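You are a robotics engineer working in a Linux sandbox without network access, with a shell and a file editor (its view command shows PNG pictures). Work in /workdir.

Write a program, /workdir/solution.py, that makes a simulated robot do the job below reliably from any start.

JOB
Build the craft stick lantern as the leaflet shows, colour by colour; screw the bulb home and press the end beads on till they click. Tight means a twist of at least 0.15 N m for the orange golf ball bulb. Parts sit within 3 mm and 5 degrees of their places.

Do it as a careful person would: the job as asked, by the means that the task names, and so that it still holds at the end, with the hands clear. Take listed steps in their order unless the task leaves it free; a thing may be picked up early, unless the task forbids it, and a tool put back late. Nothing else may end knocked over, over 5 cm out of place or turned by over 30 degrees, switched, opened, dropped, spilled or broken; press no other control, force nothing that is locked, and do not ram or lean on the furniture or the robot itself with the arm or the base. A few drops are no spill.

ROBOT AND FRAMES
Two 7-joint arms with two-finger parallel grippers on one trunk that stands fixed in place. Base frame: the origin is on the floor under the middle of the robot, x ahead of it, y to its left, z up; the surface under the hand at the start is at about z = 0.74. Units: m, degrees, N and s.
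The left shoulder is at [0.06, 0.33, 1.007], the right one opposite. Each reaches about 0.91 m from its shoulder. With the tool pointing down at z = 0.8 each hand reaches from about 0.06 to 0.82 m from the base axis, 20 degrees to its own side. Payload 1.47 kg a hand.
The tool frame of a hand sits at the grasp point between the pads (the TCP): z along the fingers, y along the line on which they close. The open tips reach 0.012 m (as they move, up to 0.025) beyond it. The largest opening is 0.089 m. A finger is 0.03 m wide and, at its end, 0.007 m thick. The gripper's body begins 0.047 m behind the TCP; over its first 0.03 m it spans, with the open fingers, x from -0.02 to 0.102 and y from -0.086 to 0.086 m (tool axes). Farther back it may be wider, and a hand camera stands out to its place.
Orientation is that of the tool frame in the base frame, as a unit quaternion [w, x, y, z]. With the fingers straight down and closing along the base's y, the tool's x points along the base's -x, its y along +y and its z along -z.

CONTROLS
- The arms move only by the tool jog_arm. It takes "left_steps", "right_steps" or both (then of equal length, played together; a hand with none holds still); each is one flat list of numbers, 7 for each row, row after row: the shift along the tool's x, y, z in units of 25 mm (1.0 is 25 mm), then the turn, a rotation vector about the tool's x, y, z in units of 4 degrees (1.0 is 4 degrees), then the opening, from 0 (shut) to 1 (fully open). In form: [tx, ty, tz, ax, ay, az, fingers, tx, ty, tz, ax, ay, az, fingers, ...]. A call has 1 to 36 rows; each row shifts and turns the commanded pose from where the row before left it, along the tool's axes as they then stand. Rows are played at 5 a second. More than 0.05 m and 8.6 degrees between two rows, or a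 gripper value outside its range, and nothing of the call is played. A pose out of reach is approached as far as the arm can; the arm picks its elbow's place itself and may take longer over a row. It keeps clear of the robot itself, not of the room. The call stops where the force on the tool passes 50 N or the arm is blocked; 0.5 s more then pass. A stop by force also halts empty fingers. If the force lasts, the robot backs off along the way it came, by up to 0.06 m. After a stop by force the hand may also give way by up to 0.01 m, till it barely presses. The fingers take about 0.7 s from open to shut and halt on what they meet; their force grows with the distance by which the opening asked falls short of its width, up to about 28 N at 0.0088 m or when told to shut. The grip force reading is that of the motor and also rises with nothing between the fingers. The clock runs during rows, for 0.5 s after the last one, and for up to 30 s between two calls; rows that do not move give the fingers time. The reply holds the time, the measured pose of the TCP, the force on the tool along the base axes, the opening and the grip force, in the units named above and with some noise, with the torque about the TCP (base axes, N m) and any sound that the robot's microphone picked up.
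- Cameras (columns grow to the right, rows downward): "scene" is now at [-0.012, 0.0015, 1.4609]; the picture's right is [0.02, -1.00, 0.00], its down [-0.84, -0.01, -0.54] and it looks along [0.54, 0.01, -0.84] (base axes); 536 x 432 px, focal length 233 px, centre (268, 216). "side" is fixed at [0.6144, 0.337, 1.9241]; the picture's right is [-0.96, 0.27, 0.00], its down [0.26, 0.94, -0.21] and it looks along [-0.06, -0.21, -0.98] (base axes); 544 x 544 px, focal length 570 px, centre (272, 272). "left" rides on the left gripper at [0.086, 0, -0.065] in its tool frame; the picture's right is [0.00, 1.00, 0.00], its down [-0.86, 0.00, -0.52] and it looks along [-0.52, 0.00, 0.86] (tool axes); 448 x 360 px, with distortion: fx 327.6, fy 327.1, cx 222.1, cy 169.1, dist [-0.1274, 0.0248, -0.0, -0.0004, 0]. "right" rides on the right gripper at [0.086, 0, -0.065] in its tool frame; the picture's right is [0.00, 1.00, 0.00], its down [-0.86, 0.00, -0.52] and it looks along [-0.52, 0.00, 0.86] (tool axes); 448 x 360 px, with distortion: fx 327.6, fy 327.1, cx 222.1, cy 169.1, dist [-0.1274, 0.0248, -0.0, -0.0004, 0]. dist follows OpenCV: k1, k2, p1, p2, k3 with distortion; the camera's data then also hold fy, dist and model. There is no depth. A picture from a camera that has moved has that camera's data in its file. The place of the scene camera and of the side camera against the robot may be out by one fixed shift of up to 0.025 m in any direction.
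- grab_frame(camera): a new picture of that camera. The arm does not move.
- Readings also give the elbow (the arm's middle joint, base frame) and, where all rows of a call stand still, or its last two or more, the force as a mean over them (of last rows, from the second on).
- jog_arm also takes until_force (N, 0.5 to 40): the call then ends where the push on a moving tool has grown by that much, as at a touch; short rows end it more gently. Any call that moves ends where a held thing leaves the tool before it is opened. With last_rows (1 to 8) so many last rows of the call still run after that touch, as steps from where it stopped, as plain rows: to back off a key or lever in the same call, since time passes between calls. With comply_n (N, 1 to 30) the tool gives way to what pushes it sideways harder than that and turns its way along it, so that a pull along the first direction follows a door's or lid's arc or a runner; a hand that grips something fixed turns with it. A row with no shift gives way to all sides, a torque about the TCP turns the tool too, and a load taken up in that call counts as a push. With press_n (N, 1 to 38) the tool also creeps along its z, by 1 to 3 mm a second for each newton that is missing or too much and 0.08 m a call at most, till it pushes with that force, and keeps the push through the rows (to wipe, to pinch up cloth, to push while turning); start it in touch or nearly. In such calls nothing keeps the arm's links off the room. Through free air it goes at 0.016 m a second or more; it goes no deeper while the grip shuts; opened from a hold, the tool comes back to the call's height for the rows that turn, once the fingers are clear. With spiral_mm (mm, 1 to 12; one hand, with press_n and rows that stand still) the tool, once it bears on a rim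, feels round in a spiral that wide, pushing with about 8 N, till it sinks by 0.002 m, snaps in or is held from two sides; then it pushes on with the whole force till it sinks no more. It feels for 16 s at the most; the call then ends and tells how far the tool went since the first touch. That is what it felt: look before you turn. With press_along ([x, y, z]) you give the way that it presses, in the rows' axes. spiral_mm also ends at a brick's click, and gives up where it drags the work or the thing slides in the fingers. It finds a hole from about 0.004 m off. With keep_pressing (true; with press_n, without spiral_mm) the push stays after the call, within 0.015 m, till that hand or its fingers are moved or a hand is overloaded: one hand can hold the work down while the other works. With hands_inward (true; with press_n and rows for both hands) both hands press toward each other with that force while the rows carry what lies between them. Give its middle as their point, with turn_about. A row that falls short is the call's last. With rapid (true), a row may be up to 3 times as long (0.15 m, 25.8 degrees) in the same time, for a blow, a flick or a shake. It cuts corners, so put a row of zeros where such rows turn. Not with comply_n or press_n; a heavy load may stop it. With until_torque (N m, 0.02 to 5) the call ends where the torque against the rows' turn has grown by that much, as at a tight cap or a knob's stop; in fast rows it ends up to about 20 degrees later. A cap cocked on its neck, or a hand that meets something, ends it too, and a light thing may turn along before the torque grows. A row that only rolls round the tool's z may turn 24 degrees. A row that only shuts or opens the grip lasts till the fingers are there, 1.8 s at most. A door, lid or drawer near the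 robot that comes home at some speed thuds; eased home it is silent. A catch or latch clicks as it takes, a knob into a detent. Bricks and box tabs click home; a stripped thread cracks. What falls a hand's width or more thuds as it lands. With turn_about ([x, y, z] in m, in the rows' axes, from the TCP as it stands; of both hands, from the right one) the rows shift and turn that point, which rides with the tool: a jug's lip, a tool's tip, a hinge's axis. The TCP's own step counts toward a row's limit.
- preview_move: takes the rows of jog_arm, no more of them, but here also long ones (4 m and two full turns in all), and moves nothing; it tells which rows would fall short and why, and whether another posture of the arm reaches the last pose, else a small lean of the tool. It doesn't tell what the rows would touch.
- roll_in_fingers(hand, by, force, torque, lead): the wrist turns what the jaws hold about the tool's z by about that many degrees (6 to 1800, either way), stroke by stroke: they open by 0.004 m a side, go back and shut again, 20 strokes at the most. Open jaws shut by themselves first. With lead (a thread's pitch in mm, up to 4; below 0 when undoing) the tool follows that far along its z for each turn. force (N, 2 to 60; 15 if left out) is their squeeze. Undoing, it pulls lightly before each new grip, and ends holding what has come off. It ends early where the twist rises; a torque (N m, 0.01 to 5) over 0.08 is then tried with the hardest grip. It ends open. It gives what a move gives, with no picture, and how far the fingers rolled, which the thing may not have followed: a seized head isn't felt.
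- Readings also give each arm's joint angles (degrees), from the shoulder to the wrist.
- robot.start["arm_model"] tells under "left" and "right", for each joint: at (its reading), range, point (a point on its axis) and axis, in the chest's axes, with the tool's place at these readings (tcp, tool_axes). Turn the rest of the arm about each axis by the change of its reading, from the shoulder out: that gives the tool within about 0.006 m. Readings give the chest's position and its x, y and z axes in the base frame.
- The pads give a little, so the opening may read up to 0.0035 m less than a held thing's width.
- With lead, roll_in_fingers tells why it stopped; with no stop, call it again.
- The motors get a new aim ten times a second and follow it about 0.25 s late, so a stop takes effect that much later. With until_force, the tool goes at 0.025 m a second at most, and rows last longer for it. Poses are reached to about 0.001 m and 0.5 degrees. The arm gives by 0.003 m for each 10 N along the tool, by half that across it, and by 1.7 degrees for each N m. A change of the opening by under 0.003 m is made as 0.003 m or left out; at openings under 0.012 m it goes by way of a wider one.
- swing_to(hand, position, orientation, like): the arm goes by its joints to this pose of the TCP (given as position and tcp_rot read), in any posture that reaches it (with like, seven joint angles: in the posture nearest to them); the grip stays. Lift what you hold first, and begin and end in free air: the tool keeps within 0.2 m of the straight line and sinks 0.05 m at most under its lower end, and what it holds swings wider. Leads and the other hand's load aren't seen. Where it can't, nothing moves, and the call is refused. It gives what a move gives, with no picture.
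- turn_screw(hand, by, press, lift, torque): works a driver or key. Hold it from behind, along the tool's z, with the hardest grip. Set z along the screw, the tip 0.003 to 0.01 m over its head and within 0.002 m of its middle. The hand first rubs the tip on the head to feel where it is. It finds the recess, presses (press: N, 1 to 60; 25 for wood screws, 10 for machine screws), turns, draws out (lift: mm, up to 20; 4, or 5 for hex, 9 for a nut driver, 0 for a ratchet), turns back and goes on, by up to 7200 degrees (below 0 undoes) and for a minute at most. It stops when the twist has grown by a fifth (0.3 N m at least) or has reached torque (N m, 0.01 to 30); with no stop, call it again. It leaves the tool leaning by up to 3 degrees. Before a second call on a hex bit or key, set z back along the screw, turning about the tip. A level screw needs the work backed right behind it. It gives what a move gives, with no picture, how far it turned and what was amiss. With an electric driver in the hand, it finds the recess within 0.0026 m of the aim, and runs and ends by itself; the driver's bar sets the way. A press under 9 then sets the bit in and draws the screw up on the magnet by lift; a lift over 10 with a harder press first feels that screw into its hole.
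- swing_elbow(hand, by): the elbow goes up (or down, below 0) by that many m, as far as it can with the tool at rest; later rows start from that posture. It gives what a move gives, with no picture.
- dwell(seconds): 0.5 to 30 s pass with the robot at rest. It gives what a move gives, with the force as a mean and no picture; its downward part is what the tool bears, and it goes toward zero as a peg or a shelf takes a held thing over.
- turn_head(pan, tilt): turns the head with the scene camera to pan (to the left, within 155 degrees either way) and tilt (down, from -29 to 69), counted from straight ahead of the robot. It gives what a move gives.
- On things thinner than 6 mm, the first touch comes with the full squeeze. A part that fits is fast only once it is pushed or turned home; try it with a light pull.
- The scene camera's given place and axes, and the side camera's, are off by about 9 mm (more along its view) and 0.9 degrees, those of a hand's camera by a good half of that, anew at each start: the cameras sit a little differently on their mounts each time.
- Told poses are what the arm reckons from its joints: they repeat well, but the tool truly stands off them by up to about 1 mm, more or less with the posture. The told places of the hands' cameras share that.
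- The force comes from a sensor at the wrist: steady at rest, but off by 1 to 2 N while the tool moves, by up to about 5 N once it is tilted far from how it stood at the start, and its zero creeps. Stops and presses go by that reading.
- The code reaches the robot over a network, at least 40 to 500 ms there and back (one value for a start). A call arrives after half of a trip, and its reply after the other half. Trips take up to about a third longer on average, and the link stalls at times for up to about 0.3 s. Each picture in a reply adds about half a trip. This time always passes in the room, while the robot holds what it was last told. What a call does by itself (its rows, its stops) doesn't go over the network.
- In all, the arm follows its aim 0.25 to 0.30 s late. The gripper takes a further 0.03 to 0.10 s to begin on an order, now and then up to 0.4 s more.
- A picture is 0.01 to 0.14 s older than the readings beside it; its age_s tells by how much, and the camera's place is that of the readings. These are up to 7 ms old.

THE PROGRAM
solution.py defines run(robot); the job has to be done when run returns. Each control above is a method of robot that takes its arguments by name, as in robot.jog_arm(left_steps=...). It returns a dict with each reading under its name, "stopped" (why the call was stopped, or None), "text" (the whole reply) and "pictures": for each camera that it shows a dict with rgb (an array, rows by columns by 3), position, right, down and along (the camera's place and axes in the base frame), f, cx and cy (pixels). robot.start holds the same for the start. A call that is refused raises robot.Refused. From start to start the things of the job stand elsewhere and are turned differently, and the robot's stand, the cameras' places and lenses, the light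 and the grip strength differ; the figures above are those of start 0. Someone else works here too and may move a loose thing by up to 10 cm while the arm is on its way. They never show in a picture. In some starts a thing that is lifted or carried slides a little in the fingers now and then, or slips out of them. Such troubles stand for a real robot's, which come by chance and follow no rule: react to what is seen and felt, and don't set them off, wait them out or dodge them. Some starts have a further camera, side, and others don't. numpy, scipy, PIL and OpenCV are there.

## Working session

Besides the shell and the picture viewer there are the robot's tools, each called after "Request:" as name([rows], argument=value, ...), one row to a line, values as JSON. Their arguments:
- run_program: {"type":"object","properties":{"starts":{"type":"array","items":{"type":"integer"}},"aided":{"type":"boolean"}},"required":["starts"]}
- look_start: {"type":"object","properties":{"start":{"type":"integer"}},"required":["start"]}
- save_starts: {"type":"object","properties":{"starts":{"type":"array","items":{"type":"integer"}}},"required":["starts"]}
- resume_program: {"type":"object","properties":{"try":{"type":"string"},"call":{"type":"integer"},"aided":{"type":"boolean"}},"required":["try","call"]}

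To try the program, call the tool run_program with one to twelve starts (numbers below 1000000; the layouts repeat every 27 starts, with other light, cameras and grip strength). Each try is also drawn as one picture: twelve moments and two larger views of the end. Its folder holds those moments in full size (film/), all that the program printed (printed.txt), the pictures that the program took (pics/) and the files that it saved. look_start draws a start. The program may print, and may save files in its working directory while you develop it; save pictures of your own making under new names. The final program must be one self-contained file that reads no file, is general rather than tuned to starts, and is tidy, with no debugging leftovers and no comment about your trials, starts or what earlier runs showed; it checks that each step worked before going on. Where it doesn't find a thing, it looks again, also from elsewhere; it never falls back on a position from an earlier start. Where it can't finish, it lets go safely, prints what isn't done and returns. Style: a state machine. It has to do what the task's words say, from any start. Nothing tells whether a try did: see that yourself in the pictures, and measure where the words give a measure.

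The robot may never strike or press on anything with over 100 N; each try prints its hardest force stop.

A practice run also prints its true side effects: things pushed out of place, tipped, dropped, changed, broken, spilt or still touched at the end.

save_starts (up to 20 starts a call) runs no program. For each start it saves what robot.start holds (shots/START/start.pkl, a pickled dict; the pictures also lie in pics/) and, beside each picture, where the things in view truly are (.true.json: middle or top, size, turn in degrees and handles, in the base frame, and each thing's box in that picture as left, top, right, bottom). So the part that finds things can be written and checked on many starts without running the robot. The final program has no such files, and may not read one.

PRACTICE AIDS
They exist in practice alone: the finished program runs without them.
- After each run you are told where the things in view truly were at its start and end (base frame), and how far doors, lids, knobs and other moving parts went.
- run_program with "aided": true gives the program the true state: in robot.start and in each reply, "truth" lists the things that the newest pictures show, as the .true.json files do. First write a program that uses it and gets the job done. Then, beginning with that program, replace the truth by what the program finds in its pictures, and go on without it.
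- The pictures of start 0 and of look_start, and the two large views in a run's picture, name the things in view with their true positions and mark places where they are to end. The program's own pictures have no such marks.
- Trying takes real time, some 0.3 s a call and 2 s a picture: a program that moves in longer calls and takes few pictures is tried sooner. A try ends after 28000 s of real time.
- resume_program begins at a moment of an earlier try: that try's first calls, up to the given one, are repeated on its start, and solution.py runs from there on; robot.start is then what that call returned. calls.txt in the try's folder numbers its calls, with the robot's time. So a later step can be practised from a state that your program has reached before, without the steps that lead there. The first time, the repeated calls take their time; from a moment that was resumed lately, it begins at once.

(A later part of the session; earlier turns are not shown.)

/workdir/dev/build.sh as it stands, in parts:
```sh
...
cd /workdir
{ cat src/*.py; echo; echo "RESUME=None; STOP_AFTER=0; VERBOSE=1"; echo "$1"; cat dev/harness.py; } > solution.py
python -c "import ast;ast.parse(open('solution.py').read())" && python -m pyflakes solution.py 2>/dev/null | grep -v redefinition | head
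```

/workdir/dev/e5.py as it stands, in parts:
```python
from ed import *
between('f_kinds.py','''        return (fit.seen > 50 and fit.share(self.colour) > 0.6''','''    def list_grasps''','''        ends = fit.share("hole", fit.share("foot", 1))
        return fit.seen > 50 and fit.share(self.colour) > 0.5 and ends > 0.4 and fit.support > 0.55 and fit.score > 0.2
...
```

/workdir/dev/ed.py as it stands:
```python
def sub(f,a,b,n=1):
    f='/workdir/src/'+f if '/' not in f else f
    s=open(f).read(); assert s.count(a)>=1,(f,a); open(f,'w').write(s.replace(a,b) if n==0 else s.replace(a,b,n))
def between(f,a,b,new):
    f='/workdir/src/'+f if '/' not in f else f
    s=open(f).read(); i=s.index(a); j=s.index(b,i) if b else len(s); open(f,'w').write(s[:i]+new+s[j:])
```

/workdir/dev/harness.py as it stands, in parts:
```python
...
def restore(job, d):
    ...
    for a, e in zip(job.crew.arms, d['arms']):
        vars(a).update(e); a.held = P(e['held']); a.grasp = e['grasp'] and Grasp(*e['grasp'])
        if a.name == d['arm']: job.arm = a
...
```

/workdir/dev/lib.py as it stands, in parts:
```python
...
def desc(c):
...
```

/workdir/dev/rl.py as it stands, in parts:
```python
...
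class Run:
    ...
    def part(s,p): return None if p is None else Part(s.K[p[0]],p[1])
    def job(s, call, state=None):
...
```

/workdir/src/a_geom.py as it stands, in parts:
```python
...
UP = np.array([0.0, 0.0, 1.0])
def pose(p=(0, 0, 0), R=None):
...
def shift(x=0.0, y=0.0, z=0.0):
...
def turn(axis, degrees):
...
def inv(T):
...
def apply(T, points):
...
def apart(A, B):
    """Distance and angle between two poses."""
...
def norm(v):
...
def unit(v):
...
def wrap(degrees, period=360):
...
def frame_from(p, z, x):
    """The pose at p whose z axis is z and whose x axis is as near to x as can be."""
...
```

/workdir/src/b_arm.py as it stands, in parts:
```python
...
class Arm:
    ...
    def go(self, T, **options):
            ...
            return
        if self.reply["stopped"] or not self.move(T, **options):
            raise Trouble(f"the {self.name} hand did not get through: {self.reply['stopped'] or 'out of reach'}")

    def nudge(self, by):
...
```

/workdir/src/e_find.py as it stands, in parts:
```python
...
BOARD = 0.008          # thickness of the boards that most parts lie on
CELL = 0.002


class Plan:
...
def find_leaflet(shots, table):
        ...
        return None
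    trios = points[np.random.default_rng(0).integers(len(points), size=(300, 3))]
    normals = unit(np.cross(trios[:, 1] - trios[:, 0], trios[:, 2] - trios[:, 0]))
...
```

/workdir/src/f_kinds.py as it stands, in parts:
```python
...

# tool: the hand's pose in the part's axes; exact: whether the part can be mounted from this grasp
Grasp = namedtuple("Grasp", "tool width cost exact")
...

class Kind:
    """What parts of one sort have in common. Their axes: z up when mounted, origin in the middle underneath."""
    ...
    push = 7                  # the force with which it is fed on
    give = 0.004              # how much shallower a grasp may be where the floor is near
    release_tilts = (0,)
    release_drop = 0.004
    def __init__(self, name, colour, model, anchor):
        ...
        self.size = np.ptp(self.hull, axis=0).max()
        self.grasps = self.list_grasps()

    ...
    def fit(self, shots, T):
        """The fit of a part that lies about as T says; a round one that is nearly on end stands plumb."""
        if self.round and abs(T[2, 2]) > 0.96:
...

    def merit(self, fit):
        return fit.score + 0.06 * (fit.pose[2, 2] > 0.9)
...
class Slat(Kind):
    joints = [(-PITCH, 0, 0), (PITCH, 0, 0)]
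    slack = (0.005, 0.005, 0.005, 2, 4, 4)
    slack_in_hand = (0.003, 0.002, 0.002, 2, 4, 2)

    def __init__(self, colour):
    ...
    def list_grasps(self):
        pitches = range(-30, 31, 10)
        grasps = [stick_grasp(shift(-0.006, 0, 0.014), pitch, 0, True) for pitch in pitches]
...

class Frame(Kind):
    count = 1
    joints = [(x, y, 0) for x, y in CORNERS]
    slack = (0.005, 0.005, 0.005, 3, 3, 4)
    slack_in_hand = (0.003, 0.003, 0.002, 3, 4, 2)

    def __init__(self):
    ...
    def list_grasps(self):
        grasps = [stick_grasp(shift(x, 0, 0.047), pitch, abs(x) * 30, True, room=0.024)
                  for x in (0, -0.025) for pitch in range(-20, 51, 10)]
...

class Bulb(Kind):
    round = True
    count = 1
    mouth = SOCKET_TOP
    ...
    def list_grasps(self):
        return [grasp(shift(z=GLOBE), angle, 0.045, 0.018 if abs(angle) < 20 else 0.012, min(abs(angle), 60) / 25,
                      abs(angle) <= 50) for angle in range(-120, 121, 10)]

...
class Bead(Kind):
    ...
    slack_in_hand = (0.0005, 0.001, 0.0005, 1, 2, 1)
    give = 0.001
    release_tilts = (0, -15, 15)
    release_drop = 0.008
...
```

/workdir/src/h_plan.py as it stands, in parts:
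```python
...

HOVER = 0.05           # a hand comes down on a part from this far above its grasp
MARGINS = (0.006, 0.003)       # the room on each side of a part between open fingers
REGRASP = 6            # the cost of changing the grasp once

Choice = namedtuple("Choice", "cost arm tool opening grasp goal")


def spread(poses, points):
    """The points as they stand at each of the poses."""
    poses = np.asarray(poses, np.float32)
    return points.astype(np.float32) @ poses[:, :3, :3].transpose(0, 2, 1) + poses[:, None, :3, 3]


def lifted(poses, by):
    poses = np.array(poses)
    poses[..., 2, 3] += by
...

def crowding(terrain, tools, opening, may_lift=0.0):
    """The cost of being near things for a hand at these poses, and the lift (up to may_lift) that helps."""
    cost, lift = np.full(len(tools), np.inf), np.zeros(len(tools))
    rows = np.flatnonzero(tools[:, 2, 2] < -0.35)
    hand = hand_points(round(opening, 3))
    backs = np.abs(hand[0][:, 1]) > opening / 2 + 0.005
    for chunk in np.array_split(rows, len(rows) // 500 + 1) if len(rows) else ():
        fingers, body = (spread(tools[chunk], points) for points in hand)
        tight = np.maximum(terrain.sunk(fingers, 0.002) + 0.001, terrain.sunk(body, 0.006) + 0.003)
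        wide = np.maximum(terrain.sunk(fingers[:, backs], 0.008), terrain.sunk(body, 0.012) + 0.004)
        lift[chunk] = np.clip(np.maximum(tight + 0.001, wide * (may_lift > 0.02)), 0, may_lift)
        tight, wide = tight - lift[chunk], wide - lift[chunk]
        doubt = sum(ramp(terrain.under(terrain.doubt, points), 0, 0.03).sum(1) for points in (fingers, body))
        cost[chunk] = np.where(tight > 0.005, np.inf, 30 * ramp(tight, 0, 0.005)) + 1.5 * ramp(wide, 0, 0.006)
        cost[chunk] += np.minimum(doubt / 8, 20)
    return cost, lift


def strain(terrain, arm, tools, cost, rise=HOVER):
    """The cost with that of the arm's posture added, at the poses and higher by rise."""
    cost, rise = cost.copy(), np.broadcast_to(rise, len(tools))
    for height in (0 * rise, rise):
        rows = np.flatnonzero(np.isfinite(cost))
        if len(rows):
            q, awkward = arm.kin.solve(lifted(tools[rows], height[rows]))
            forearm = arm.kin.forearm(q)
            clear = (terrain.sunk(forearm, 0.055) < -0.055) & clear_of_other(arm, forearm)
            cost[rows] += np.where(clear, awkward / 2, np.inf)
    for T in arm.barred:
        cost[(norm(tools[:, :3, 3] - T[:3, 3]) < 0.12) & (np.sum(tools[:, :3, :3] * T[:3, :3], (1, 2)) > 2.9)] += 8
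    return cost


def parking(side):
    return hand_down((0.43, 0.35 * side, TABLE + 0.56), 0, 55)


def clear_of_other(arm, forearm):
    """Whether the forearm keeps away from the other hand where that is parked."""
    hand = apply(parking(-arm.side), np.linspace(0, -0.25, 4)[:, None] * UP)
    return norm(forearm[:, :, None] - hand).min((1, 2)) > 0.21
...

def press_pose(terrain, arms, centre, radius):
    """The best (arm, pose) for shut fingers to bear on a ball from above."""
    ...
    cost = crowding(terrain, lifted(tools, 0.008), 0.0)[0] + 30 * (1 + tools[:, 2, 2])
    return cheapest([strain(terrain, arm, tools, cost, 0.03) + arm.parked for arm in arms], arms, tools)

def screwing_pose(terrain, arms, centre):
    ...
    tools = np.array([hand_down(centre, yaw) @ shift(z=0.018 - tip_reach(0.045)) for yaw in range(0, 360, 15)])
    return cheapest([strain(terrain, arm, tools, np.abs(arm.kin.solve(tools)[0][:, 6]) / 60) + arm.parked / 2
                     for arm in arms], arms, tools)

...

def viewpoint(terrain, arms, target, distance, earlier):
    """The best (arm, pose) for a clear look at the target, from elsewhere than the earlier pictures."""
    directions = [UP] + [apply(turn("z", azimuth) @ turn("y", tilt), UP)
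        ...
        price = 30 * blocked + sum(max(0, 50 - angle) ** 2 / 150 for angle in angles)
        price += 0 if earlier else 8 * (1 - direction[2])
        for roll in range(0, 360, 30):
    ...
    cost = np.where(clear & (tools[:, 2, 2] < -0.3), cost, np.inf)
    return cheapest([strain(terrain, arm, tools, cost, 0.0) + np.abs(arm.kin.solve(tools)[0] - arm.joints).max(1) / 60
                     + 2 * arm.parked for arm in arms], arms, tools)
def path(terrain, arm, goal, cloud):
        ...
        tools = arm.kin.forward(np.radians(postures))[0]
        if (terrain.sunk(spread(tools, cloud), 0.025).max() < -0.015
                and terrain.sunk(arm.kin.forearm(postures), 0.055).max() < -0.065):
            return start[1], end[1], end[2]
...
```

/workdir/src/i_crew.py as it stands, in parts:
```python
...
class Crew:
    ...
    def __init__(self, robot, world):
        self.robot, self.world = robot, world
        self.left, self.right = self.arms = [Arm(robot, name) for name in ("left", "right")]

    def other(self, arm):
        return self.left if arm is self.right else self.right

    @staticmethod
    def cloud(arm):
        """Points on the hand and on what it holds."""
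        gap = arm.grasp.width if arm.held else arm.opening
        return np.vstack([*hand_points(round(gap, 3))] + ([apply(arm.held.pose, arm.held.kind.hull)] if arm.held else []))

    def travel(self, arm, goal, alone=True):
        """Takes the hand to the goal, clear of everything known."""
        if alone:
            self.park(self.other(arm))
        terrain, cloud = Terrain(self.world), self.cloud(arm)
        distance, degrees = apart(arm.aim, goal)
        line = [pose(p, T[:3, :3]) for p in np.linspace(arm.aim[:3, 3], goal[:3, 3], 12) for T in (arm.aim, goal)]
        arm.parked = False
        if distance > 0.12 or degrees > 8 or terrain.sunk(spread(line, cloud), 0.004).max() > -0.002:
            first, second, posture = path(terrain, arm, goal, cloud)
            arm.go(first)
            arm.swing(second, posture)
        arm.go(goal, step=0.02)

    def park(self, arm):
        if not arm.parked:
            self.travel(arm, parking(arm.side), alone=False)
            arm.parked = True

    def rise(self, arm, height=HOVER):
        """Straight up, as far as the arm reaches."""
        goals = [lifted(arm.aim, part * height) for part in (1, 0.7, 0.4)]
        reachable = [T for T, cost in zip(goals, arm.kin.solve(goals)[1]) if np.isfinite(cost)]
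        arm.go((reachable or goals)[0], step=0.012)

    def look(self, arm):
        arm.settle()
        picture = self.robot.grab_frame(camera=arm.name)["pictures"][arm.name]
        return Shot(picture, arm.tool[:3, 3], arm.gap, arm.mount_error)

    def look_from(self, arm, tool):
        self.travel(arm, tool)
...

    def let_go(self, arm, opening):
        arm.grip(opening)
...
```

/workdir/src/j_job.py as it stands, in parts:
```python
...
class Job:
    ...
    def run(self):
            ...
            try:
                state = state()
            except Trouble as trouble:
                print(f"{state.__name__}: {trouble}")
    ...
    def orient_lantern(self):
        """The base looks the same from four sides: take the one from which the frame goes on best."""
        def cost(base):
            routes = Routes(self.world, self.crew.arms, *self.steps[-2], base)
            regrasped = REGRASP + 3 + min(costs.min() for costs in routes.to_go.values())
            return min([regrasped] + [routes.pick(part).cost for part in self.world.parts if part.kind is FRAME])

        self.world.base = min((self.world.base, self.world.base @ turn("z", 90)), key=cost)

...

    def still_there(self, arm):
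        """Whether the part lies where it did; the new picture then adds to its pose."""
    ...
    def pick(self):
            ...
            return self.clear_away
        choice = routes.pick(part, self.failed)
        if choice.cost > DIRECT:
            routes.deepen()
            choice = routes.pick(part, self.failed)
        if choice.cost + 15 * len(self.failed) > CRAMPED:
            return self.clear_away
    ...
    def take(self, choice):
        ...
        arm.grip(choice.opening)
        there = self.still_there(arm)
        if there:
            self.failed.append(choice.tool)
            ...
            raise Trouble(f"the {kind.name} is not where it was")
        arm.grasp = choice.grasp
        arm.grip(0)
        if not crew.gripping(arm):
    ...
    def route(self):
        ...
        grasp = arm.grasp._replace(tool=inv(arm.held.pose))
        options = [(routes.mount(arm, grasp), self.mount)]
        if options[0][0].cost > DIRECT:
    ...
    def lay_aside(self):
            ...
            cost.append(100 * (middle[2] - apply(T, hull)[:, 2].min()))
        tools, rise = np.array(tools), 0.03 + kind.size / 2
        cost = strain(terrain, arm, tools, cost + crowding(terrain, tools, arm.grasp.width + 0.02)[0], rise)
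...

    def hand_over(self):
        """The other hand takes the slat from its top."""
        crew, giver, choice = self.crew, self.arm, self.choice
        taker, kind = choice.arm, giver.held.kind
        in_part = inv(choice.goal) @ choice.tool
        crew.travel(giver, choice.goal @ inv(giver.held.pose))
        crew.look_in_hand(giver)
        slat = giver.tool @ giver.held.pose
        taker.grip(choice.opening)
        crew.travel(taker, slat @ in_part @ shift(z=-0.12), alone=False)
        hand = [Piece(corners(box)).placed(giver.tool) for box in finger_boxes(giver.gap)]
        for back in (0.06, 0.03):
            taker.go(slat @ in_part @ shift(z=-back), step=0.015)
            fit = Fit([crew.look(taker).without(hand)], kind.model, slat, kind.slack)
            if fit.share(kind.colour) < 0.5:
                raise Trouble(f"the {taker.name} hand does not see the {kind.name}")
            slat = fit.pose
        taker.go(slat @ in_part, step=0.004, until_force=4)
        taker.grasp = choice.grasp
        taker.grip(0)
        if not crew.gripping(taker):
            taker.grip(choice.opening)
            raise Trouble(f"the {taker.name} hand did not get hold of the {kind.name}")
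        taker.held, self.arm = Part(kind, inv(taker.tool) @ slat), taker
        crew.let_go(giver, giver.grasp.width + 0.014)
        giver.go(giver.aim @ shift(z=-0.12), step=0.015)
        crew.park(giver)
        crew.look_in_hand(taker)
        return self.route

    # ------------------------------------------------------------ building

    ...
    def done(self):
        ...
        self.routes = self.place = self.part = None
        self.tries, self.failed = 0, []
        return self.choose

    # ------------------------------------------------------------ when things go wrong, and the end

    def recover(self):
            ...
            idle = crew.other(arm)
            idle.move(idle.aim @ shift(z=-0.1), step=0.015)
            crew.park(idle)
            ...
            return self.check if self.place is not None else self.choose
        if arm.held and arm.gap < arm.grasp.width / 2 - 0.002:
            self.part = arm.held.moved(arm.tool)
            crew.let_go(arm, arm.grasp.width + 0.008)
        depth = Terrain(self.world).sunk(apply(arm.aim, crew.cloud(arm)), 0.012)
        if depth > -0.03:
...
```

View /workdir/dev/v.png

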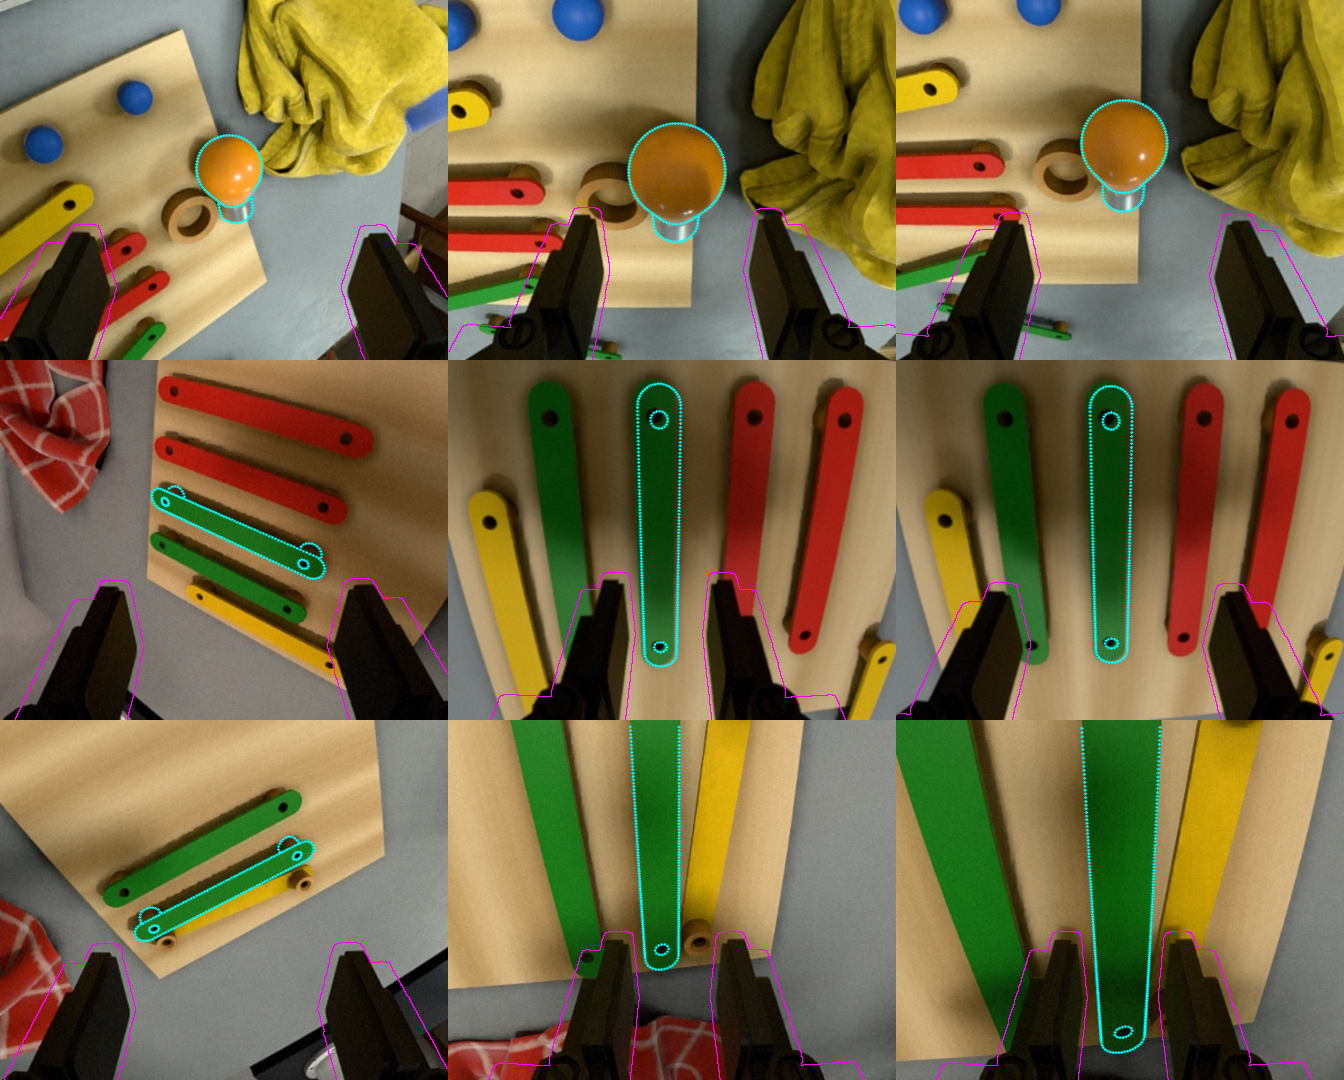

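```bash
cd /workdir && cp -r src bak/src_020b && cd dev && cat > e1.py <<'EOF'
from ed import *
# ---- grasps
between('f_kinds.py','# tool: the hand\'s pose','class Kind:','''# tool: the hand's pose in the part's axes; exact: whether the part can be mounted from this grasp;
# spare: how much higher the hand may stay if something is in its way
Grasp = namedtuple("Grasp", "tool width cost exact spare")


def grasp(at, pitch, width, depth, cost, exact=False, aside=0.0, lean=0.0):
    """The hand comes from the z side of at; the pads meet its origin depth from their tips, aside from their middle."""
    tool = at @ hand_down((0, 0, 0), 0, pitch, lean) @ shift(-aside, 0, depth - tip_reach(width))
    spare = depth - 0.003 - width / 2 * np.tan(np.radians(abs(lean)))
    return Grasp(tool, width, cost, exact, max(spare, 0)) if spare > -0.001 else None


def low_grasp(at, pitch, cost, exact=False, room=0.011, width=0.018, lean=0.0):
    """A grasp as deep as the room under it allows; a hand that slants much holds with the pads' lower corners."""
    a, b = np.radians([abs(pitch), abs(lean)])
    corner = 0.0 if exact and (room > 0.02 or abs(pitch) <= 30) else min(abs(pitch) / 3000, 0.010)
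    depth = (room - (0.015 - corner) * np.sin(a)) / np.cos(a) - (width / 2 + 0.011) * np.sin(b)
    cost += (pitch / 25) ** 2 + (pitch < 0) * 0.3 + abs(lean) / 6
    return grasp(at, pitch, width, min(depth, 0.012 + 0.01 * np.sin(b)), cost, exact, -corner * np.sign(pitch), lean)


''')
sub('f_kinds.py','''    give = 0.004              # how much shallower a grasp may be where the floor is near
''','''    slack_flat = (0.3, 0.3, 1)    # how far a part that lies flat may be turned from that
''')
sub('f_kinds.py','''        self.grasps = self.list_grasps()''','''        self.grasps = sorted(filter(None, self.list_grasps()), key=lambda grasp: (not grasp.exact, grasp.cost))''')
between('f_kinds.py','''        """The fit of a part that lies about as T says''','''    def merit''','''        """The fit of a part that lies about as T says; one that is nearly level is taken to lie flat."""
        if abs(T[2, 2]) < 0.96:
            return Fit(shots, self.model, T, self.slack)
        up = UP if self.round else UP - T[2, 0] * T[:3, 0]
        flat = frame_from(apply(T, self.anchor), up * T[2, 2], T[:3, 0]) @ pose(-self.anchor)
        return Fit(shots, self.model, flat, (*self.slack[:3], *self.slack_flat))

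''')
sub('f_kinds.py','''    slack = (0.005, 0.005, 0.005, 2, 4, 4)
''','''    slack = (0.005, 0.005, 0.005, 2, 4, 4)
    slack_flat = (0.2, 4, 4)
''')
sub('f_kinds.py','''    slack = (0.005, 0.005, 0.005, 3, 3, 4)
''','''    slack = (0.005, 0.005, 0.005, 3, 3, 4)
    slack_flat = slack[3:]
''')
between('f_kinds.py','''        pitches = range(-30, 31, 10)''','''

class Frame''','''        """By the stick's edges; if it lies on its back, by a foot; if on its side, by the stick's faces."""
        pitches = range(-30, 51, 10)
        grasps = [low_grasp(shift(-0.006, 0, 0.014), pitch, 0, True) for pitch in pitches[:7]]
        grasps += [low_grasp(shift(x, 0, 0.014), pitch, 1, lean=lean)
                   for x in (-0.05, -0.028, 0.015, 0.045) for pitch in pitches for lean in (0, -10, 10)]
        grasps += [low_grasp(shift(-PITCH, 0, 0.003) @ turn("x", 180) @ turn("z", yaw), pitch, abs(wrap(yaw)) / 90,
                             room=0.007, width=0.016) for yaw in range(0, 360, 30) for pitch in (0, -15, 15, 30, 45)]
        grasps += [low_grasp(shift(x, 0, 0.0135) @ turn("x", roll) @ shift(z=0.004), pitch, x > 0, room=0.010,
                             width=0.003, lean=lean) for x in (-0.034, 0.034) for roll in (-90, 90)
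                   for pitch in (0, -15, 15, 30, 45) for lean in (0, -15, 15, -30, 30)]
        return grasps
''')
between('f_kinds.py','''        grasps = [stick_grasp(shift(x, 0, 0.047)''','''

class Bulb''','''        """By its handle or, only to bring it nearer, by one of its sticks."""
        grasps = [low_grasp(shift(x, 0, 0.047), pitch, abs(x) * 30, not lean, room=0.024, lean=lean)
                  for x in (0, -0.025) for pitch in range(-20, 51, 10) for lean in (0, -15, 15, -30, 30)]
        sticks = [shift(x, y, 0.016) for x in (-0.025, 0) for y in (-PITCH, PITCH)]
        sticks += [turn("z", 90) @ shift(x, y, 0.014) for x in (-0.031, -0.022, 0.028) for y in (-PITCH, PITCH)]
        return grasps + [low_grasp(at, pitch, 1, room=0.012, lean=lean)
                         for at in sticks for pitch in range(0, 51, 10) for lean in (0, -12, 12)]
''')
sub('f_kinds.py','''        return [grasp(shift(z=GLOBE), angle, 0.045, 0.018 if abs(angle) < 20 else 0.012, min(abs(angle), 60) / 25,
                      abs(angle) <= 50) for angle in range(-120, 121, 10)]''','''        return [grasp(shift(z=GLOBE), angle, 0.045, depth, min(abs(angle), 60) / 25 + abs(aside) * 100,
                      abs(angle) <= 50, aside) for angle in range(-120, 121, 10)
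                for depth, aside in ((0.018 if abs(angle) < 20 else 0.008, 0), (0.005, -0.009), (0.005, 0.009))]''')
sub('f_kinds.py','''    give = 0.001
''','')
# ---- planner
between('h_plan.py','HOVER = 0.05','def spread','''HOVER = 0.05           # a hand comes down on a part from this far above its grasp
DRAW_BACK = 0.09       # hands that meet come from this far behind, and go back as far
MARGINS = (0.006, 0.003)       # the room on each side of a part between open fingers
REGRASP = 6            # the cost of changing the grasp once

# state: the name of the job's state that carries it out; goal: the pose that the part is to get
Choice = namedtuple("Choice", "cost state arm tool opening grasp goal", defaults=[None] * 6)
NO_WAY = Choice(np.inf, "lay_aside")


def best_of(*choices):
    return min(choices, key=lambda choice: choice.cost)


''')
between('h_plan.py','def crowding','def press_pose','''def crowding(terrain, tools, opening, may_lift=0.0):
    """The cost of being near things for a hand at these poses, and the lift (up to may_lift) that helps."""
    cost, lift = np.full(len(tools), np.inf), np.zeros(len(tools))
    rows = np.flatnonzero(tools[:, 2, 2] < -0.35)
    hand = hand_points(round(opening, 3))
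    backs = np.abs(hand[0][:, 1]) > opening / 2 + 0.005
    for chunk in np.array_split(rows, len(rows) // 500 + 1) if len(rows) else ():
        fingers, body = (spread(tools[chunk], points) for points in hand)
        tight = np.maximum(terrain.sunk(fingers, 0.002) + 0.001, terrain.sunk(body, 0.006) + 0.003)
        wide = np.maximum(terrain.sunk(fingers[:, backs], 0.008), terrain.sunk(body, 0.012) + 0.004)
        doubt = [terrain.under(terrain.doubt, points) for points in (fingers, body)]
        wanted = [tight + 0.001, wide * (may_lift > 0.02), doubt[0].max(1) * (may_lift < 0.02)]
        lift[chunk] = np.clip(np.max(wanted, 0), 0, may_lift)
        tight, wide = tight - lift[chunk], wide - lift[chunk]
        cost[chunk] = np.where(tight > 0.005, np.inf, 30 * ramp(tight, 0, 0.005)) + 1.5 * ramp(wide, 0, 0.006)
        cost[chunk] += np.minimum(sum(ramp(depth - lift[chunk, None], 0, 0.03).sum(1) for depth in doubt) / 4, 30)
    return cost, lift


def strain(terrain, arm, cost, *stations):
    """The cost with that of the arm's postures added; each station holds a pose for every entry of the cost."""
    cost = np.array(cost, float)
    for tools in stations:
        rows = np.flatnonzero(np.isfinite(cost))
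        if len(rows):
            q, awkward = arm.kin.solve(tools[rows])
            forearm = arm.kin.forearm(q)
            clear = (terrain.sunk(forearm, 0.055) < -0.055) & clear_of_other(arm, forearm, tools[rows])
            cost[rows] += np.where(clear, awkward / len(stations), np.inf)
    for T in arm.barred:
        alike = np.sum(tools[:, :3, :3] * T[:3, :3], (1, 2)) > 2.9
        cost[alike & (norm(tools[:, :3, 3] - T[:3, 3]) < 0.12)] += 5
    return cost


def parking(side):
    return hand_down((0.43, 0.35 * side, TABLE + 0.56), 0, 55)


def clear_of_other(arm, forearm, tools):
    """Whether the forearm and the hand keep away from the other arm's shoulder, and from its hand where that parks."""
    shoulder = arm.kin.shoulder * (1, -1, 1)
    other = [apply(parking(-arm.side), np.linspace(0, -0.25, 4)[:, None] * UP),
             np.linspace(shoulder - 0.25 * UP, shoulder + 0.1 * UP, 5)]
    own = np.hstack([forearm, spread(tools, np.array([(0, 0, -0.16), (0.04, 0, -0.08)]))])
    return norm(own[:, :, None] - np.vstack(other)).min((1, 2)) > 0.215


class Routes:
    """The cheapest ways for a part of a kind from where it lies to one of the places (in the base's axes).

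    If no grasp serves for both ends, the part is put down and taken anew, or given to the other hand.
    With no places, it is only to be taken away.
    """

    def __init__(self, world, arms, kind, places, base=None):
        self.world, self.arms, self.kind, self.places = world, arms, kind, places
        self.base = world.base if base is None else base
        self.terrain = Terrain(world)
        self.rests = self.from_rest = None
        self.mounting = lru_cache(None)(lambda arm, k: self.mount(arm, kind.grasps[k]))
        self.to_go = lru_cache(None)(lambda arm, k: self.onward(arm, kind.grasps[k], self.mounting(arm, k)).cost)

    def onward(self, arm, grasp, direct):
        """The best next move for a hand with this grasp, given its best way to mount the part at once."""
        if direct.cost < REGRASP + 3:
            return direct
        return best_of(direct, self.set_down(arm, grasp), self.hand_over(arm, grasp))

    def mount(self, arm, grasp):
        """The best way to bring the held part home: tool is the lowest pose that the hand can go down to."""
        best, opening = NO_WAY, grasp.width + 0.008
        for place in self.places if grasp.exact else ():
            twins = np.array(self.kind.twins(place))
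            entry = self.kind.mouth - place[2, 3]
            home = self.base @ twins @ grasp.tool
            cost, lift = crowding(self.terrain, home, opening, entry - self.kind.engage)
            tools = lifted(home, lift)
            cost = strain(self.terrain, arm, cost + 20 * lift, tools, lifted(home, entry + 0.025))
            k = cost.argmin()
            best = best_of(best, Choice(cost[k], "mount", arm, tools[k], opening, grasp, twins[k]))
        return best

    def access(self, poses, grasp, margin, arms, may_lift, tilts=(0,)):
        """For parts at the poses: each arm's cost of the grasp, with the hand's pose."""
        about = [pose(self.kind.anchor) @ turn("y", tilt) @ pose(-self.kind.anchor) for tilt in tilts]
        ways = [[twin @ tilt for twin in self.kind.twins(T) for tilt in about] for T in poses]
        tools = np.concatenate(ways) @ grasp.tool
        cost, lift = crowding(self.terrain, tools, grasp.width + 2 * margin, may_lift)
        cost += np.resize(np.abs(tilts), len(cost)) / 8 + 300 * np.minimum(lift, 0.006) + 300 * (MARGINS[0] - margin)
        tools = lifted(tools, lift)
        ends = np.cumsum([len(way) for way in ways])
        found = {}
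        for arm in arms:
            total = strain(self.terrain, arm, cost, tools, lifted(tools, HOVER))
            rows = [start + total[start:end].argmin() for start, end in zip([0, *ends], ends)]
            found[arm] = total[rows], tools[rows]
        return found

    def release(self, grasp, arms):
        return self.access(self.rests, grasp, 0.004, arms, self.kind.release_drop, self.kind.release_tilts)

    def weigh_rests(self):
        """Finds free places to put the part down, and the cost from each; a round part may need up to three."""
        kind, arms = self.kind, self.arms
        radius = min(kind.size / 2 + 0.02, 0.095)
        spots = self.terrain.benches(radius, self.base[:3, 3], [arm.kin.shoulder for arm in arms])
        self.rests = [pose(spot) @ rest for spot in spots for rest in kind.rests()]
        if not self.rests:
            return
        grasps = [grasp for grasp in kind.grasps if grasp.exact or kind.round]
        to_go = {arm: [self.mounting(arm, k).cost for k in range(len(grasps))] for arm in arms}
        taking = [self.access(self.rests, grasp, MARGINS[0], arms, grasp.spare) for grasp in grasps]
        putting = [self.release(grasp, arms) for grasp in grasps]
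        for _ in range(3):
            self.from_rest = np.min([take[arm][0] + grasp.cost + cost for arm in arms
                                     for grasp, take, cost in zip(grasps, taking, to_go[arm])], 0)
            for arm in arms:
                by_rest = [np.min(put[arm][0] + self.from_rest) + REGRASP for put in putting]
                to_go[arm] = np.minimum(to_go[arm], by_rest)

    def set_down(self, arm, grasp):
        """The best way to put the held part down for another grasp."""
        if self.rests is None:
            self.weigh_rests()
        if not self.rests:
            return NO_WAY
        cost, tools = self.release(grasp, [arm])[arm]
        cost += self.from_rest + REGRASP
        k = cost.argmin()
        return Choice(cost[k], "set_down", arm, tools[k], grasp.width + 0.01, grasp, self.rests[k])

    def hand_over(self, giver, held):
        """The best way for the other hand to take a slat that is held from below or from the side."""
        if not isinstance(self.kind, Slat) or held.tool[2, 2] < -0.6:
            return NO_WAY
        taker = self.arms[1 - self.arms.index(giver)]

        def reach(arm, tools, cost):
            cost = np.where((tools[:, 1, 2] * arm.side < -0.4) & (tools[:, 2, 2] < 0.2), cost, np.inf)
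            return strain(self.terrain, arm, cost, tools, tools @ shift(z=-DRAW_BACK))

        def swept(tool, opening):
            points = np.vstack(hand_points(round(opening, 3)))
            return np.vstack([apply(tool @ shift(z=-back), points) for back in (0, 0.03, 0.06)])

        air = np.array([hand_down((x, 0, self.world.table + 0.3), yaw, pitch) @ turn("z", roll) @ inv(held.tool)
                        for x in (0.38, 0.46) for yaw in np.array([30, 50, 70, 90]) * -giver.side
                        for pitch in (45, 65, 85) for roll in range(0, 360, 30)])
        given = reach(giver, air @ held.tool, np.full(len(air), REGRASP))
        giving, best = cKDTree(swept(held.tool, held.width + 0.014)), NO_WAY
        for (k, grasp), twin in product(enumerate(self.kind.grasps), self.kind.twins(np.eye(4))):
            tool, opening = twin @ grasp.tool, grasp.width + 0.016
            if grasp.exact and np.isinf(giving.query(swept(tool, opening), distance_upper_bound=0.009)[0].min()):
                cost = given + grasp.cost + self.mounting(taker, k).cost
                cost = reach(taker, air @ tool, np.where(cost < best.cost, cost, np.inf))
                n = cost.argmin()
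                best = best_of(best, Choice(cost[n], "hand_over", taker, air[n] @ tool, opening, grasp, air[n]))
        return best

    def pick(self, part, failed=()):
        """The best way to take a loose part; failed holds the hand's poses of earlier tries."""
        best = NO_WAY
        T = part.pose if self.places else self.kind.as_taken_anyhow(part.pose)
        for (k, grasp), margin in product(enumerate(self.kind.grasps), MARGINS):
            least = REGRASP if self.places and not grasp.exact else 0
            if grasp.cost + least < best.cost:
                for arm, ((cost,), (tool,)) in self.access([T], grasp, margin, self.arms, grasp.spare).items():
                    cost += grasp.cost + arm.parked * 0.5
                    cost += sum(4 * np.less(apart(other, tool), (0.01, 18)).all() for other in failed)
                    if cost + least < best.cost:
                        cost += self.to_go(arm, k) if self.places else 0
                        best = best_of(best, Choice(cost, "pick", arm, tool, grasp.width + 2 * margin, grasp))
        return best


''')
sub('h_plan.py','''    return cheapest([strain(terrain, arm, tools, cost, 0.03) + arm.parked for arm in arms], arms, tools)''',
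'''    return cheapest([strain(terrain, arm, cost + arm.parked, tools, lifted(tools, 0.03)) for arm in arms], arms, tools)''')
sub('h_plan.py','''    return cheapest([strain(terrain, arm, tools, np.abs(arm.kin.solve(tools)[0][:, 6]) / 60) + arm.parked / 2
                     for arm in arms], arms, tools)''','''    costs = [np.abs(arm.kin.solve(tools)[0][:, 6]) / 60 + arm.parked / 2 for arm in arms]
    return cheapest([strain(terrain, *pair, tools, lifted(tools, HOVER)) for pair in zip(arms, costs)], arms, tools)''')
sub('h_plan.py','''    return cheapest([strain(terrain, arm, tools, cost, 0.0) + np.abs(''','''    return cheapest([strain(terrain, arm, cost, tools) + np.abs(''')
sub('h_plan.py','''        if (terrain.sunk(spread(tools, cloud), 0.025).max() < -0.015
                and terrain.sunk(arm.kin.forearm(postures), 0.055).max() < -0.065):''','''        forearm = arm.kin.forearm(postures)
        clear = clear_of_other(arm, forearm, tools)
        if (terrain.sunk(spread(tools, cloud), 0.025).max() < -0.015 and terrain.sunk(forearm, 0.055).max() < -0.065
                and clear[clear.argmax():].all()):''')
EOF
python e1.py && grep -n "give\b\|deepen\|DIRECT\|stick_grasp\|strain(\|to_go" ../src/[ij]*.py
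```

```text
../src/j_job.py:11:DIRECT = 9             # a route that costs less needs no second thought
../src/j_job.py:130:            regrasped = REGRASP + 3 + min(costs.min() for costs in routes.to_go.values())
../src/j_job.py:208:        if choice.cost > DIRECT:
../src/j_job.py:209:            routes.deepen()
../src/j_job.py:266:        if options[0][0].cost > DIRECT:
../src/j_job.py:267:            routes.deepen()
../src/j_job.py:299:        cost = strain(terrain, arm, tools, cost + crowding(terrain, tools, arm.grasp.width + 0.02)[0], rise)
```

```bash
cd /workdir/dev && cat > e2.py <<'EOF'
from ed import *
sub('j_job.py','''DIRECT = 9             # a route that costs less needs no second thought
CRAMPED = 60           # one that costs more is not worth a try''','''CRAMPED = 60           # a route that costs more is not worth a try''')
between('j_job.py','''        def cost(base):
            routes''','''        self.world.base = min(''','''        def cost(base):
            routes = Routes(self.world, self.crew.arms, *self.steps[-2], base)
            frames = [part for part in self.world.parts if part.kind is FRAME]
            return routes.pick(frames[0]).cost if frames else 0

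''')
sub('j_job.py','''        choice = routes.pick(part, self.failed)
        if choice.cost > DIRECT:
            routes.deepen()
            choice = routes.pick(part, self.failed)
''','''        choice = routes.pick(part, self.failed)
''')
between('j_job.py','''        options = [(routes.mount''','''    def set_down''','''        self.choice = routes.onward(arm, grasp, routes.mount(arm, grasp))
        return getattr(self, self.choice.state) if np.isfinite(self.choice.cost) else self.lay_aside

''')
sub('h_plan.py','''NO_WAY = Choice(np.inf, "lay_aside")''','''NO_WAY = Choice(np.inf)''')
sub('h_plan.py','''Choice(cost, "pick", arm, tool,''','''Choice(cost, None, arm, tool,''')
sub('j_job.py','''        cost = strain(terrain, arm, tools, cost + crowding(terrain, tools, arm.grasp.width + 0.02)[0], rise)
''','''        cost += crowding(terrain, tools, arm.grasp.width + 0.02)[0]
        cost = strain(terrain, arm, cost, tools, lifted(tools, rise))
''')
sub('j_job.py','''        tools, rise = np.array(tools), 0.03 + kind.size / 2''','''        tools, cost, rise = np.array(tools), np.array(cost), 0.03 + kind.size / 2''')
between('j_job.py','''        there = self.still_there(arm)
        if there:''','''        arm.grasp = choice.grasp
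        arm.grip(0)''','''        self.confirm(arm)
        tool = pose(part.middle - planned) @ choice.tool
        arm.go(lifted(tool, HOVER - 0.012))
        if not arm.move(tool, step=0.005, until_force=4):
            spare = choice.grasp.spare - (choice.tool - meant_tool)[2, 3]
            if (arm.aim - tool)[2, 3] > spare + 0.001:
                self.failed.append(choice.tool)
                raise Trouble(f"the fingers meet something beside the {kind.name}")
            arm.go(lifted(arm.aim, 0.001))
        self.confirm(arm)
''')
EOF
sed -n '/def take/,/def route/p' ../src/j_job.py | head -5
```

```text
    def take(self, choice):
        crew, part, kind = self.crew, self.part, self.part.kind
        arm, planned = choice.arm, part.middle
        self.arm = arm
        crew.travel(arm, lifted(choice.tool, HOVER))
```

```bash
cd /workdir/dev && python - <<'EOF'
s=open('e2.py').read(); i=s.index("between('j_job.py','''        there = self"); open('e2.py','w').write(s[:i])
EOF
cat >> e2.py <<'EOF'
between('j_job.py','    def still_there','    def pick','''    def confirm(self, arm):
        """Makes sure that the part lies where it did; the new picture then adds to its pose."""
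        part, kind = self.part, self.part.kind
        shot = self.crew.look(arm)
        fit = kind.fit([shot], part.pose)
        moved = apply(fit.pose, kind.anchor) - part.middle
        if fit.share(kind.colour) < 0.45 or norm(np.cross(moved, unit(part.middle - shot.eye))) > 0.004:
            raise Trouble(f"the {kind.name} is not where it was")
        self.shots.append(shot)
        part.pose = kind.fit(self.shots, part.pose).pose

''')
between('j_job.py','    def take(self','    def route','''    def take(self, choice):
        crew, part, kind = self.crew, self.part, self.part.kind
        arm, planned, meant = choice.arm, part.middle, choice.tool @ inv(choice.grasp.tool)
        spare = choice.grasp.spare - (apply(meant, kind.anchor) - planned)[2]
        self.arm, arm.grasp = arm, choice.grasp
        crew.travel(arm, lifted(choice.tool, HOVER))
        arm.grip(choice.opening)
        self.confirm(arm)
        tool = pose(part.middle - planned) @ choice.tool
        self.failed.append(choice.tool)
        arm.go(lifted(tool, HOVER - 0.012))
        if not arm.move(tool, step=0.005, until_force=4):
            if apart(arm.aim, tool)[0] > spare + 0.0005:
                raise Trouble(f"the fingers meet something beside the {kind.name}")
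            arm.go(lifted(arm.aim, 0.0015))
        self.confirm(arm)
        crew.close_on(arm, Part(kind, min(kind.twins(part.pose, 3), key=lambda T: apart(T, meant)[1])))
        self.failed.pop()
        self.world.parts.remove(part)
        crew.rise(arm)

''')
between('j_job.py','    def hand_over','    # ------------------------------------------------------------ building','''    def hand_over(self):
        """The other hand takes the slat from its top."""
        crew, giver, choice = self.crew, self.arm, self.choice
        taker, kind = choice.arm, giver.held.kind
        in_part = inv(choice.goal) @ choice.tool
        crew.travel(giver, choice.goal @ inv(giver.held.pose))
        crew.look_in_hand(giver)
        slat, shots = giver.tool @ giver.held.pose, []
        taker.grip(choice.opening)
        crew.travel(taker, slat @ in_part @ shift(z=-DRAW_BACK), alone=False)
        for back in (0.06, 0.03):
            taker.go(slat @ in_part @ shift(z=-back), step=0.015)
            shots.append(crew.look(taker))
            fit = Fit(shots, kind.model, slat, kind.slack, (14, 9, 5, 3, 2))
            if fit.share(kind.colour) < 0.45:
                raise Trouble(f"the {taker.name} hand does not see the {kind.name}")
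            slat = fit.pose
        taker.go(slat @ in_part, step=0.004, until_force=4)
        taker.grasp = choice.grasp
        crew.close_on(taker, Part(kind, slat))
        self.arm = taker
        crew.let_go(giver, giver.grasp.width + 0.014)
        giver.go(giver.aim @ shift(z=-DRAW_BACK), step=0.015)
        crew.park(giver)
        crew.look_in_hand(taker)
        return self.route

''')
sub('j_job.py','''        self.tries, self.failed = 0, []
''','''        self.tries, self.failed = 0, []
        for arm in self.crew.arms:
            arm.barred.clear()
''')
sub('j_job.py','''idle.move(idle.aim @ shift(z=-0.1), step=0.015)''','''idle.move(idle.aim @ shift(z=-0.05), step=0.015)''')
sub('j_job.py','''        if arm.held and arm.gap < arm.grasp.width / 2 - 0.002:
            self.part = arm.held.moved(arm.tool)
            crew.let_go(arm, arm.grasp.width + 0.008)
''','''        if arm.held and crew.has_lost(arm):
            self.part = arm.held.moved(arm.tool)
            crew.let_go(arm, arm.grasp.width + 0.008)
        if arm.held:
            arm.barred.append(arm.aim)
''')
sub('j_job.py','''            try:
                state = state()''','''            self.crew.whim = 2 * min(self.tries, 5)
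            try:
                state = state()''')
sub('i_crew.py','''for name in ("left", "right")]
''','''for name in ("left", "right")]
        self.whim = 0             # how much chance has a say in the choice of a view, so that a new try differs
''')
sub('i_crew.py','target, distance, earlier)\n        arm.grip','target, distance, earlier, self.whim)\n        arm.grip')
sub('h_plan.py','def viewpoint(terrain, arms, target, distance, earlier):','def viewpoint(terrain, arms, target, distance, earlier, whim):')
sub('h_plan.py','''        price += 0 if earlier else 8 * (1 - direction[2])''','''        price += (0 if earlier else 8 * (1 - direction[2])) + whim * CHANCE.random()''')
sub('e_find.py','np.random.default_rng(0).integers','CHANCE.integers')
sub('e_find.py','CELL = 0.002\n','CELL = 0.002\nCHANCE = np.random.default_rng(0)\n')
between('i_crew.py','''    @staticmethod
    def gripping''','    def let_go','''    @staticmethod
    def close_on(arm, part):
        """Shuts the fingers on the part; they open again if they don't stop at its width."""
        opening = arm.opening
        arm.grip(0)
        if not -0.0045 < arm.gap - arm.grasp.width < 0.003:
            arm.grip(opening)
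            raise Trouble(f"the fingers did not close on the {part.kind.name} as they should")
        arm.held = part.moved(inv(arm.tool))

    @staticmethod
    def has_lost(arm):
        return arm.gap < arm.grasp.width / 2 - 0.002

    def look_in_hand(self, arm):
        """Measures how the held part sits in the fingers; gives the picture of all else."""
        shot, kind = self.look(arm), arm.held.kind
        if self.has_lost(arm):
            raise Trouble(f"the {kind.name} is not in the fingers")
        pads = shift(z=tip_reach(arm.grasp.width) - 0.008)

        def after(slide):
            return Fit([shot], kind.model, shot.tool @ pads @ slide @ inv(pads) @ arm.held.pose, kind.slack_in_hand)

        fit = after(np.eye(4))
        if fit.support < 0.8:
            slides = [shift(x, 0, z) @ turn("y", angle) for x in (0, -0.007, 0.007) for z in (0, 0.005)
                      for angle in (0, -7, 7, -15, 15, -25, 25, -40, 40, -60, 60)]
            slides += [turn("x", angle) for angle in (-30, -20, -10, 10, 20, 30) if not kind.round]
            better = max(map(after, slides), key=lambda other: other.score)
            fit = better if better.score > 1.15 * fit.score else fit
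        if fit.share(kind.colour) < 0.36:
            raise Trouble(f"the {kind.name} does not show in the fingers")
        arm.held.pose = inv(shot.tool) @ fit.pose
        return shot.without(arm.held.moved(shot.tool).pieces())

''')
sub('b_arm.py','''        if self.reply["stopped"] or not self.move(T, **options):
''','''        if self.reply["stopped"] or not self.move(T, **options):
            self.barred.append(T)
''')
sub('harness.py'.join(['/workdir/dev/','']),"Grasp(*e['grasp'])","Grasp(*(e['grasp'] + (0.004,))[:5])")
sub('/workdir/dev/rl.py',"Grasp(*e['grasp'])","Grasp(*(e['grasp'] + (0.004,))[:5])")
EOF
python e2.py && cat > t32.py <<'EOF'
from rl import *
print({k.name:len(k.grasps) for k in KINDS})
def d(c): return desc(c)+(f' {c.state} spare {c.grasp.spare:.4f} open {c.opening:.3f}' if c.tool is not None else '')
def test(name,call,state,which=None):
    r=Run(name); j=r.job(call,state); t0=time.time()
    kinds=[j.kind] if which is None else [r.K[which]]
    for kind in kinds:
        places=[pl for k,pl in j.steps if k is kind][0]
        routes=Routes(j.world,j.crew.arms,kind,places)
        if state=='route':
            a=j.arm; g=a.grasp._replace(tool=inv(a.held.pose)); c=routes.onward(a,g,routes.mount(a,g)); print(name,call,'route',d(c),f'{time.time()-t0:.1f}s'); continue
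        for p in ([j.part] if which is None else [p for p in j.world.parts if p.kind is kind]):
            c=routes.pick(p); print(name,call,kind.name,p.middle.round(3),p.pose[:3,2].round(1),'\n    pick',d(c),f'{time.time()-t0:.1f}s')
            if c.tool is not None: print('    then',d(routes.onward(c.arm,c.grasp,routes.mount(c.arm,c.grasp))))
if __name__=='__main__':
    test('020_start0',63,'pick'); test('020_start0',75,'route'); test('020_start5',65,'pick'); test('020_start2',59,'pick'); test('020_start2',676,'route')
    test('020_start6',360,'pick')
    test('020_start19',9999,'pick'); test('020_start14',9999,'inspect','handle frame'); test('020_start5',9999,'pick')
EOF
python t32.py
```

```text
{'green slat': 251, 'yellow slat': 251, 'red slat': 251, 'handle frame': 260, 'bulb': 75, 'bead': 180}
020_start0 63 bulb [ 0.636 -0.368  0.763] [ 1.  -0.2  0.2] 
    pick 13.0 right p[ 0.643 -0.369  0.781] z[-0.45  0.08 -0.89] x[ 0.87 -0.15 -0.46] ex=True None spare 0.0050 open 0.057 8.8s
    then 1.5 right p[0.501 0.06  0.864] z[ 0.62  0.45 -0.64] x[0.52 0.38 0.77] ex=True mount spare 0.0050 open 0.053
020_start0 75 route 7.9 right p[ 0.628 -0.037  0.774] z[ 0.04  0.07 -1.  ] x[0.51 0.86 0.08] ex=False set_down spare 0.0040 open 0.055 7.8s
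020_start5 65 bulb [ 0.719 -0.413  0.762] [ 1.  -0.1  0.2] 
    pick 17.9 right p[ 0.72  -0.413  0.784] z[ 0.37 -0.04 -0.93] x[ 0.92 -0.11  0.37] ex=False None spare 0.0020 open 0.057 8.8s
    then 7.9 right p[ 0.372 -0.124  0.783] z[-0.21  0.37 -0.91] x[-0.45  0.78  0.42] ex=False set_down spare 0.0020 open 0.055
020_start2 59 bulb [ 0.668 -0.485  0.77 ] [1.  0.  0.2] 
    pick 12.6 right p[ 0.673 -0.485  0.792] z[ 0.21  0.   -0.98] x[0.98 0.01 0.21] ex=False None spare 0.0020 open 0.057 9.4s
    then 8.2 right p[0.383 0.2   0.783] z[ 0.22 -0.13 -0.97] x[ 0.84 -0.48  0.26] ex=False set_down spare 0.0020 open 0.055
020_start2 676 route 8.1 right p[ 0.416 -0.041  1.011] z[-0.14  0.99 -0.02] x[-0.85 -0.13 -0.51] ex=True hand_over spare 0.0055 open 0.034 1.5s
020_start6 360 green slat [0.546 0.351 0.763] [-0.1  0.   1. ] 
    pick 19.5 left p[0.55  0.378 0.783] z[-0.09  0.01 -1.  ] x[-0.07 -1.   -0.  ] ex=False None spare 0.0029 open 0.030 3.4s
    then 6.8 left p[ 0.346 -0.147  0.772] z[ 0.09 -0.15 -0.98] x[0.87 0.5  0.  ] ex=False set_down spare 0.0029 open 0.028
020_start19 9999 handle frame [0.893 0.076 0.759] [0.1 0.  1. ] 
    pick none 0.8s
020_start14 9999 handle frame [0.903 0.186 0.76 ] [0. 0. 1.] 
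    pick 12.9 left p[0.837 0.202 0.782] z[ 0.25 -0.48 -0.84] x[ 0.16 -0.84  0.52] ex=False None spare 0.0019 open 0.030 3.0s
    then 6.7 left p[0.743 0.34  0.784] z[ 0.06  0.53 -0.85] x[0.43 0.75 0.5 ] ex=False set_down spare 0.0019 open 0.028
020_start5 9999 yellow slat [0.787 0.309 0.742] [-0.  0. -1.] 
    pick 8.5 left p[0.787 0.369 0.775] z[ 0.13 -0.22 -0.97] x[ 0.48 -0.84  0.25] ex=False None spare 0.0016 open 0.028 5.8s
    then 7.8 right p[ 0.467 -0.036  0.98 ] z[-0.12  0.99  0.03] x[ 0.04  0.04 -1.  ] ex=True hand_over spare 0.0055 open 0.034
```

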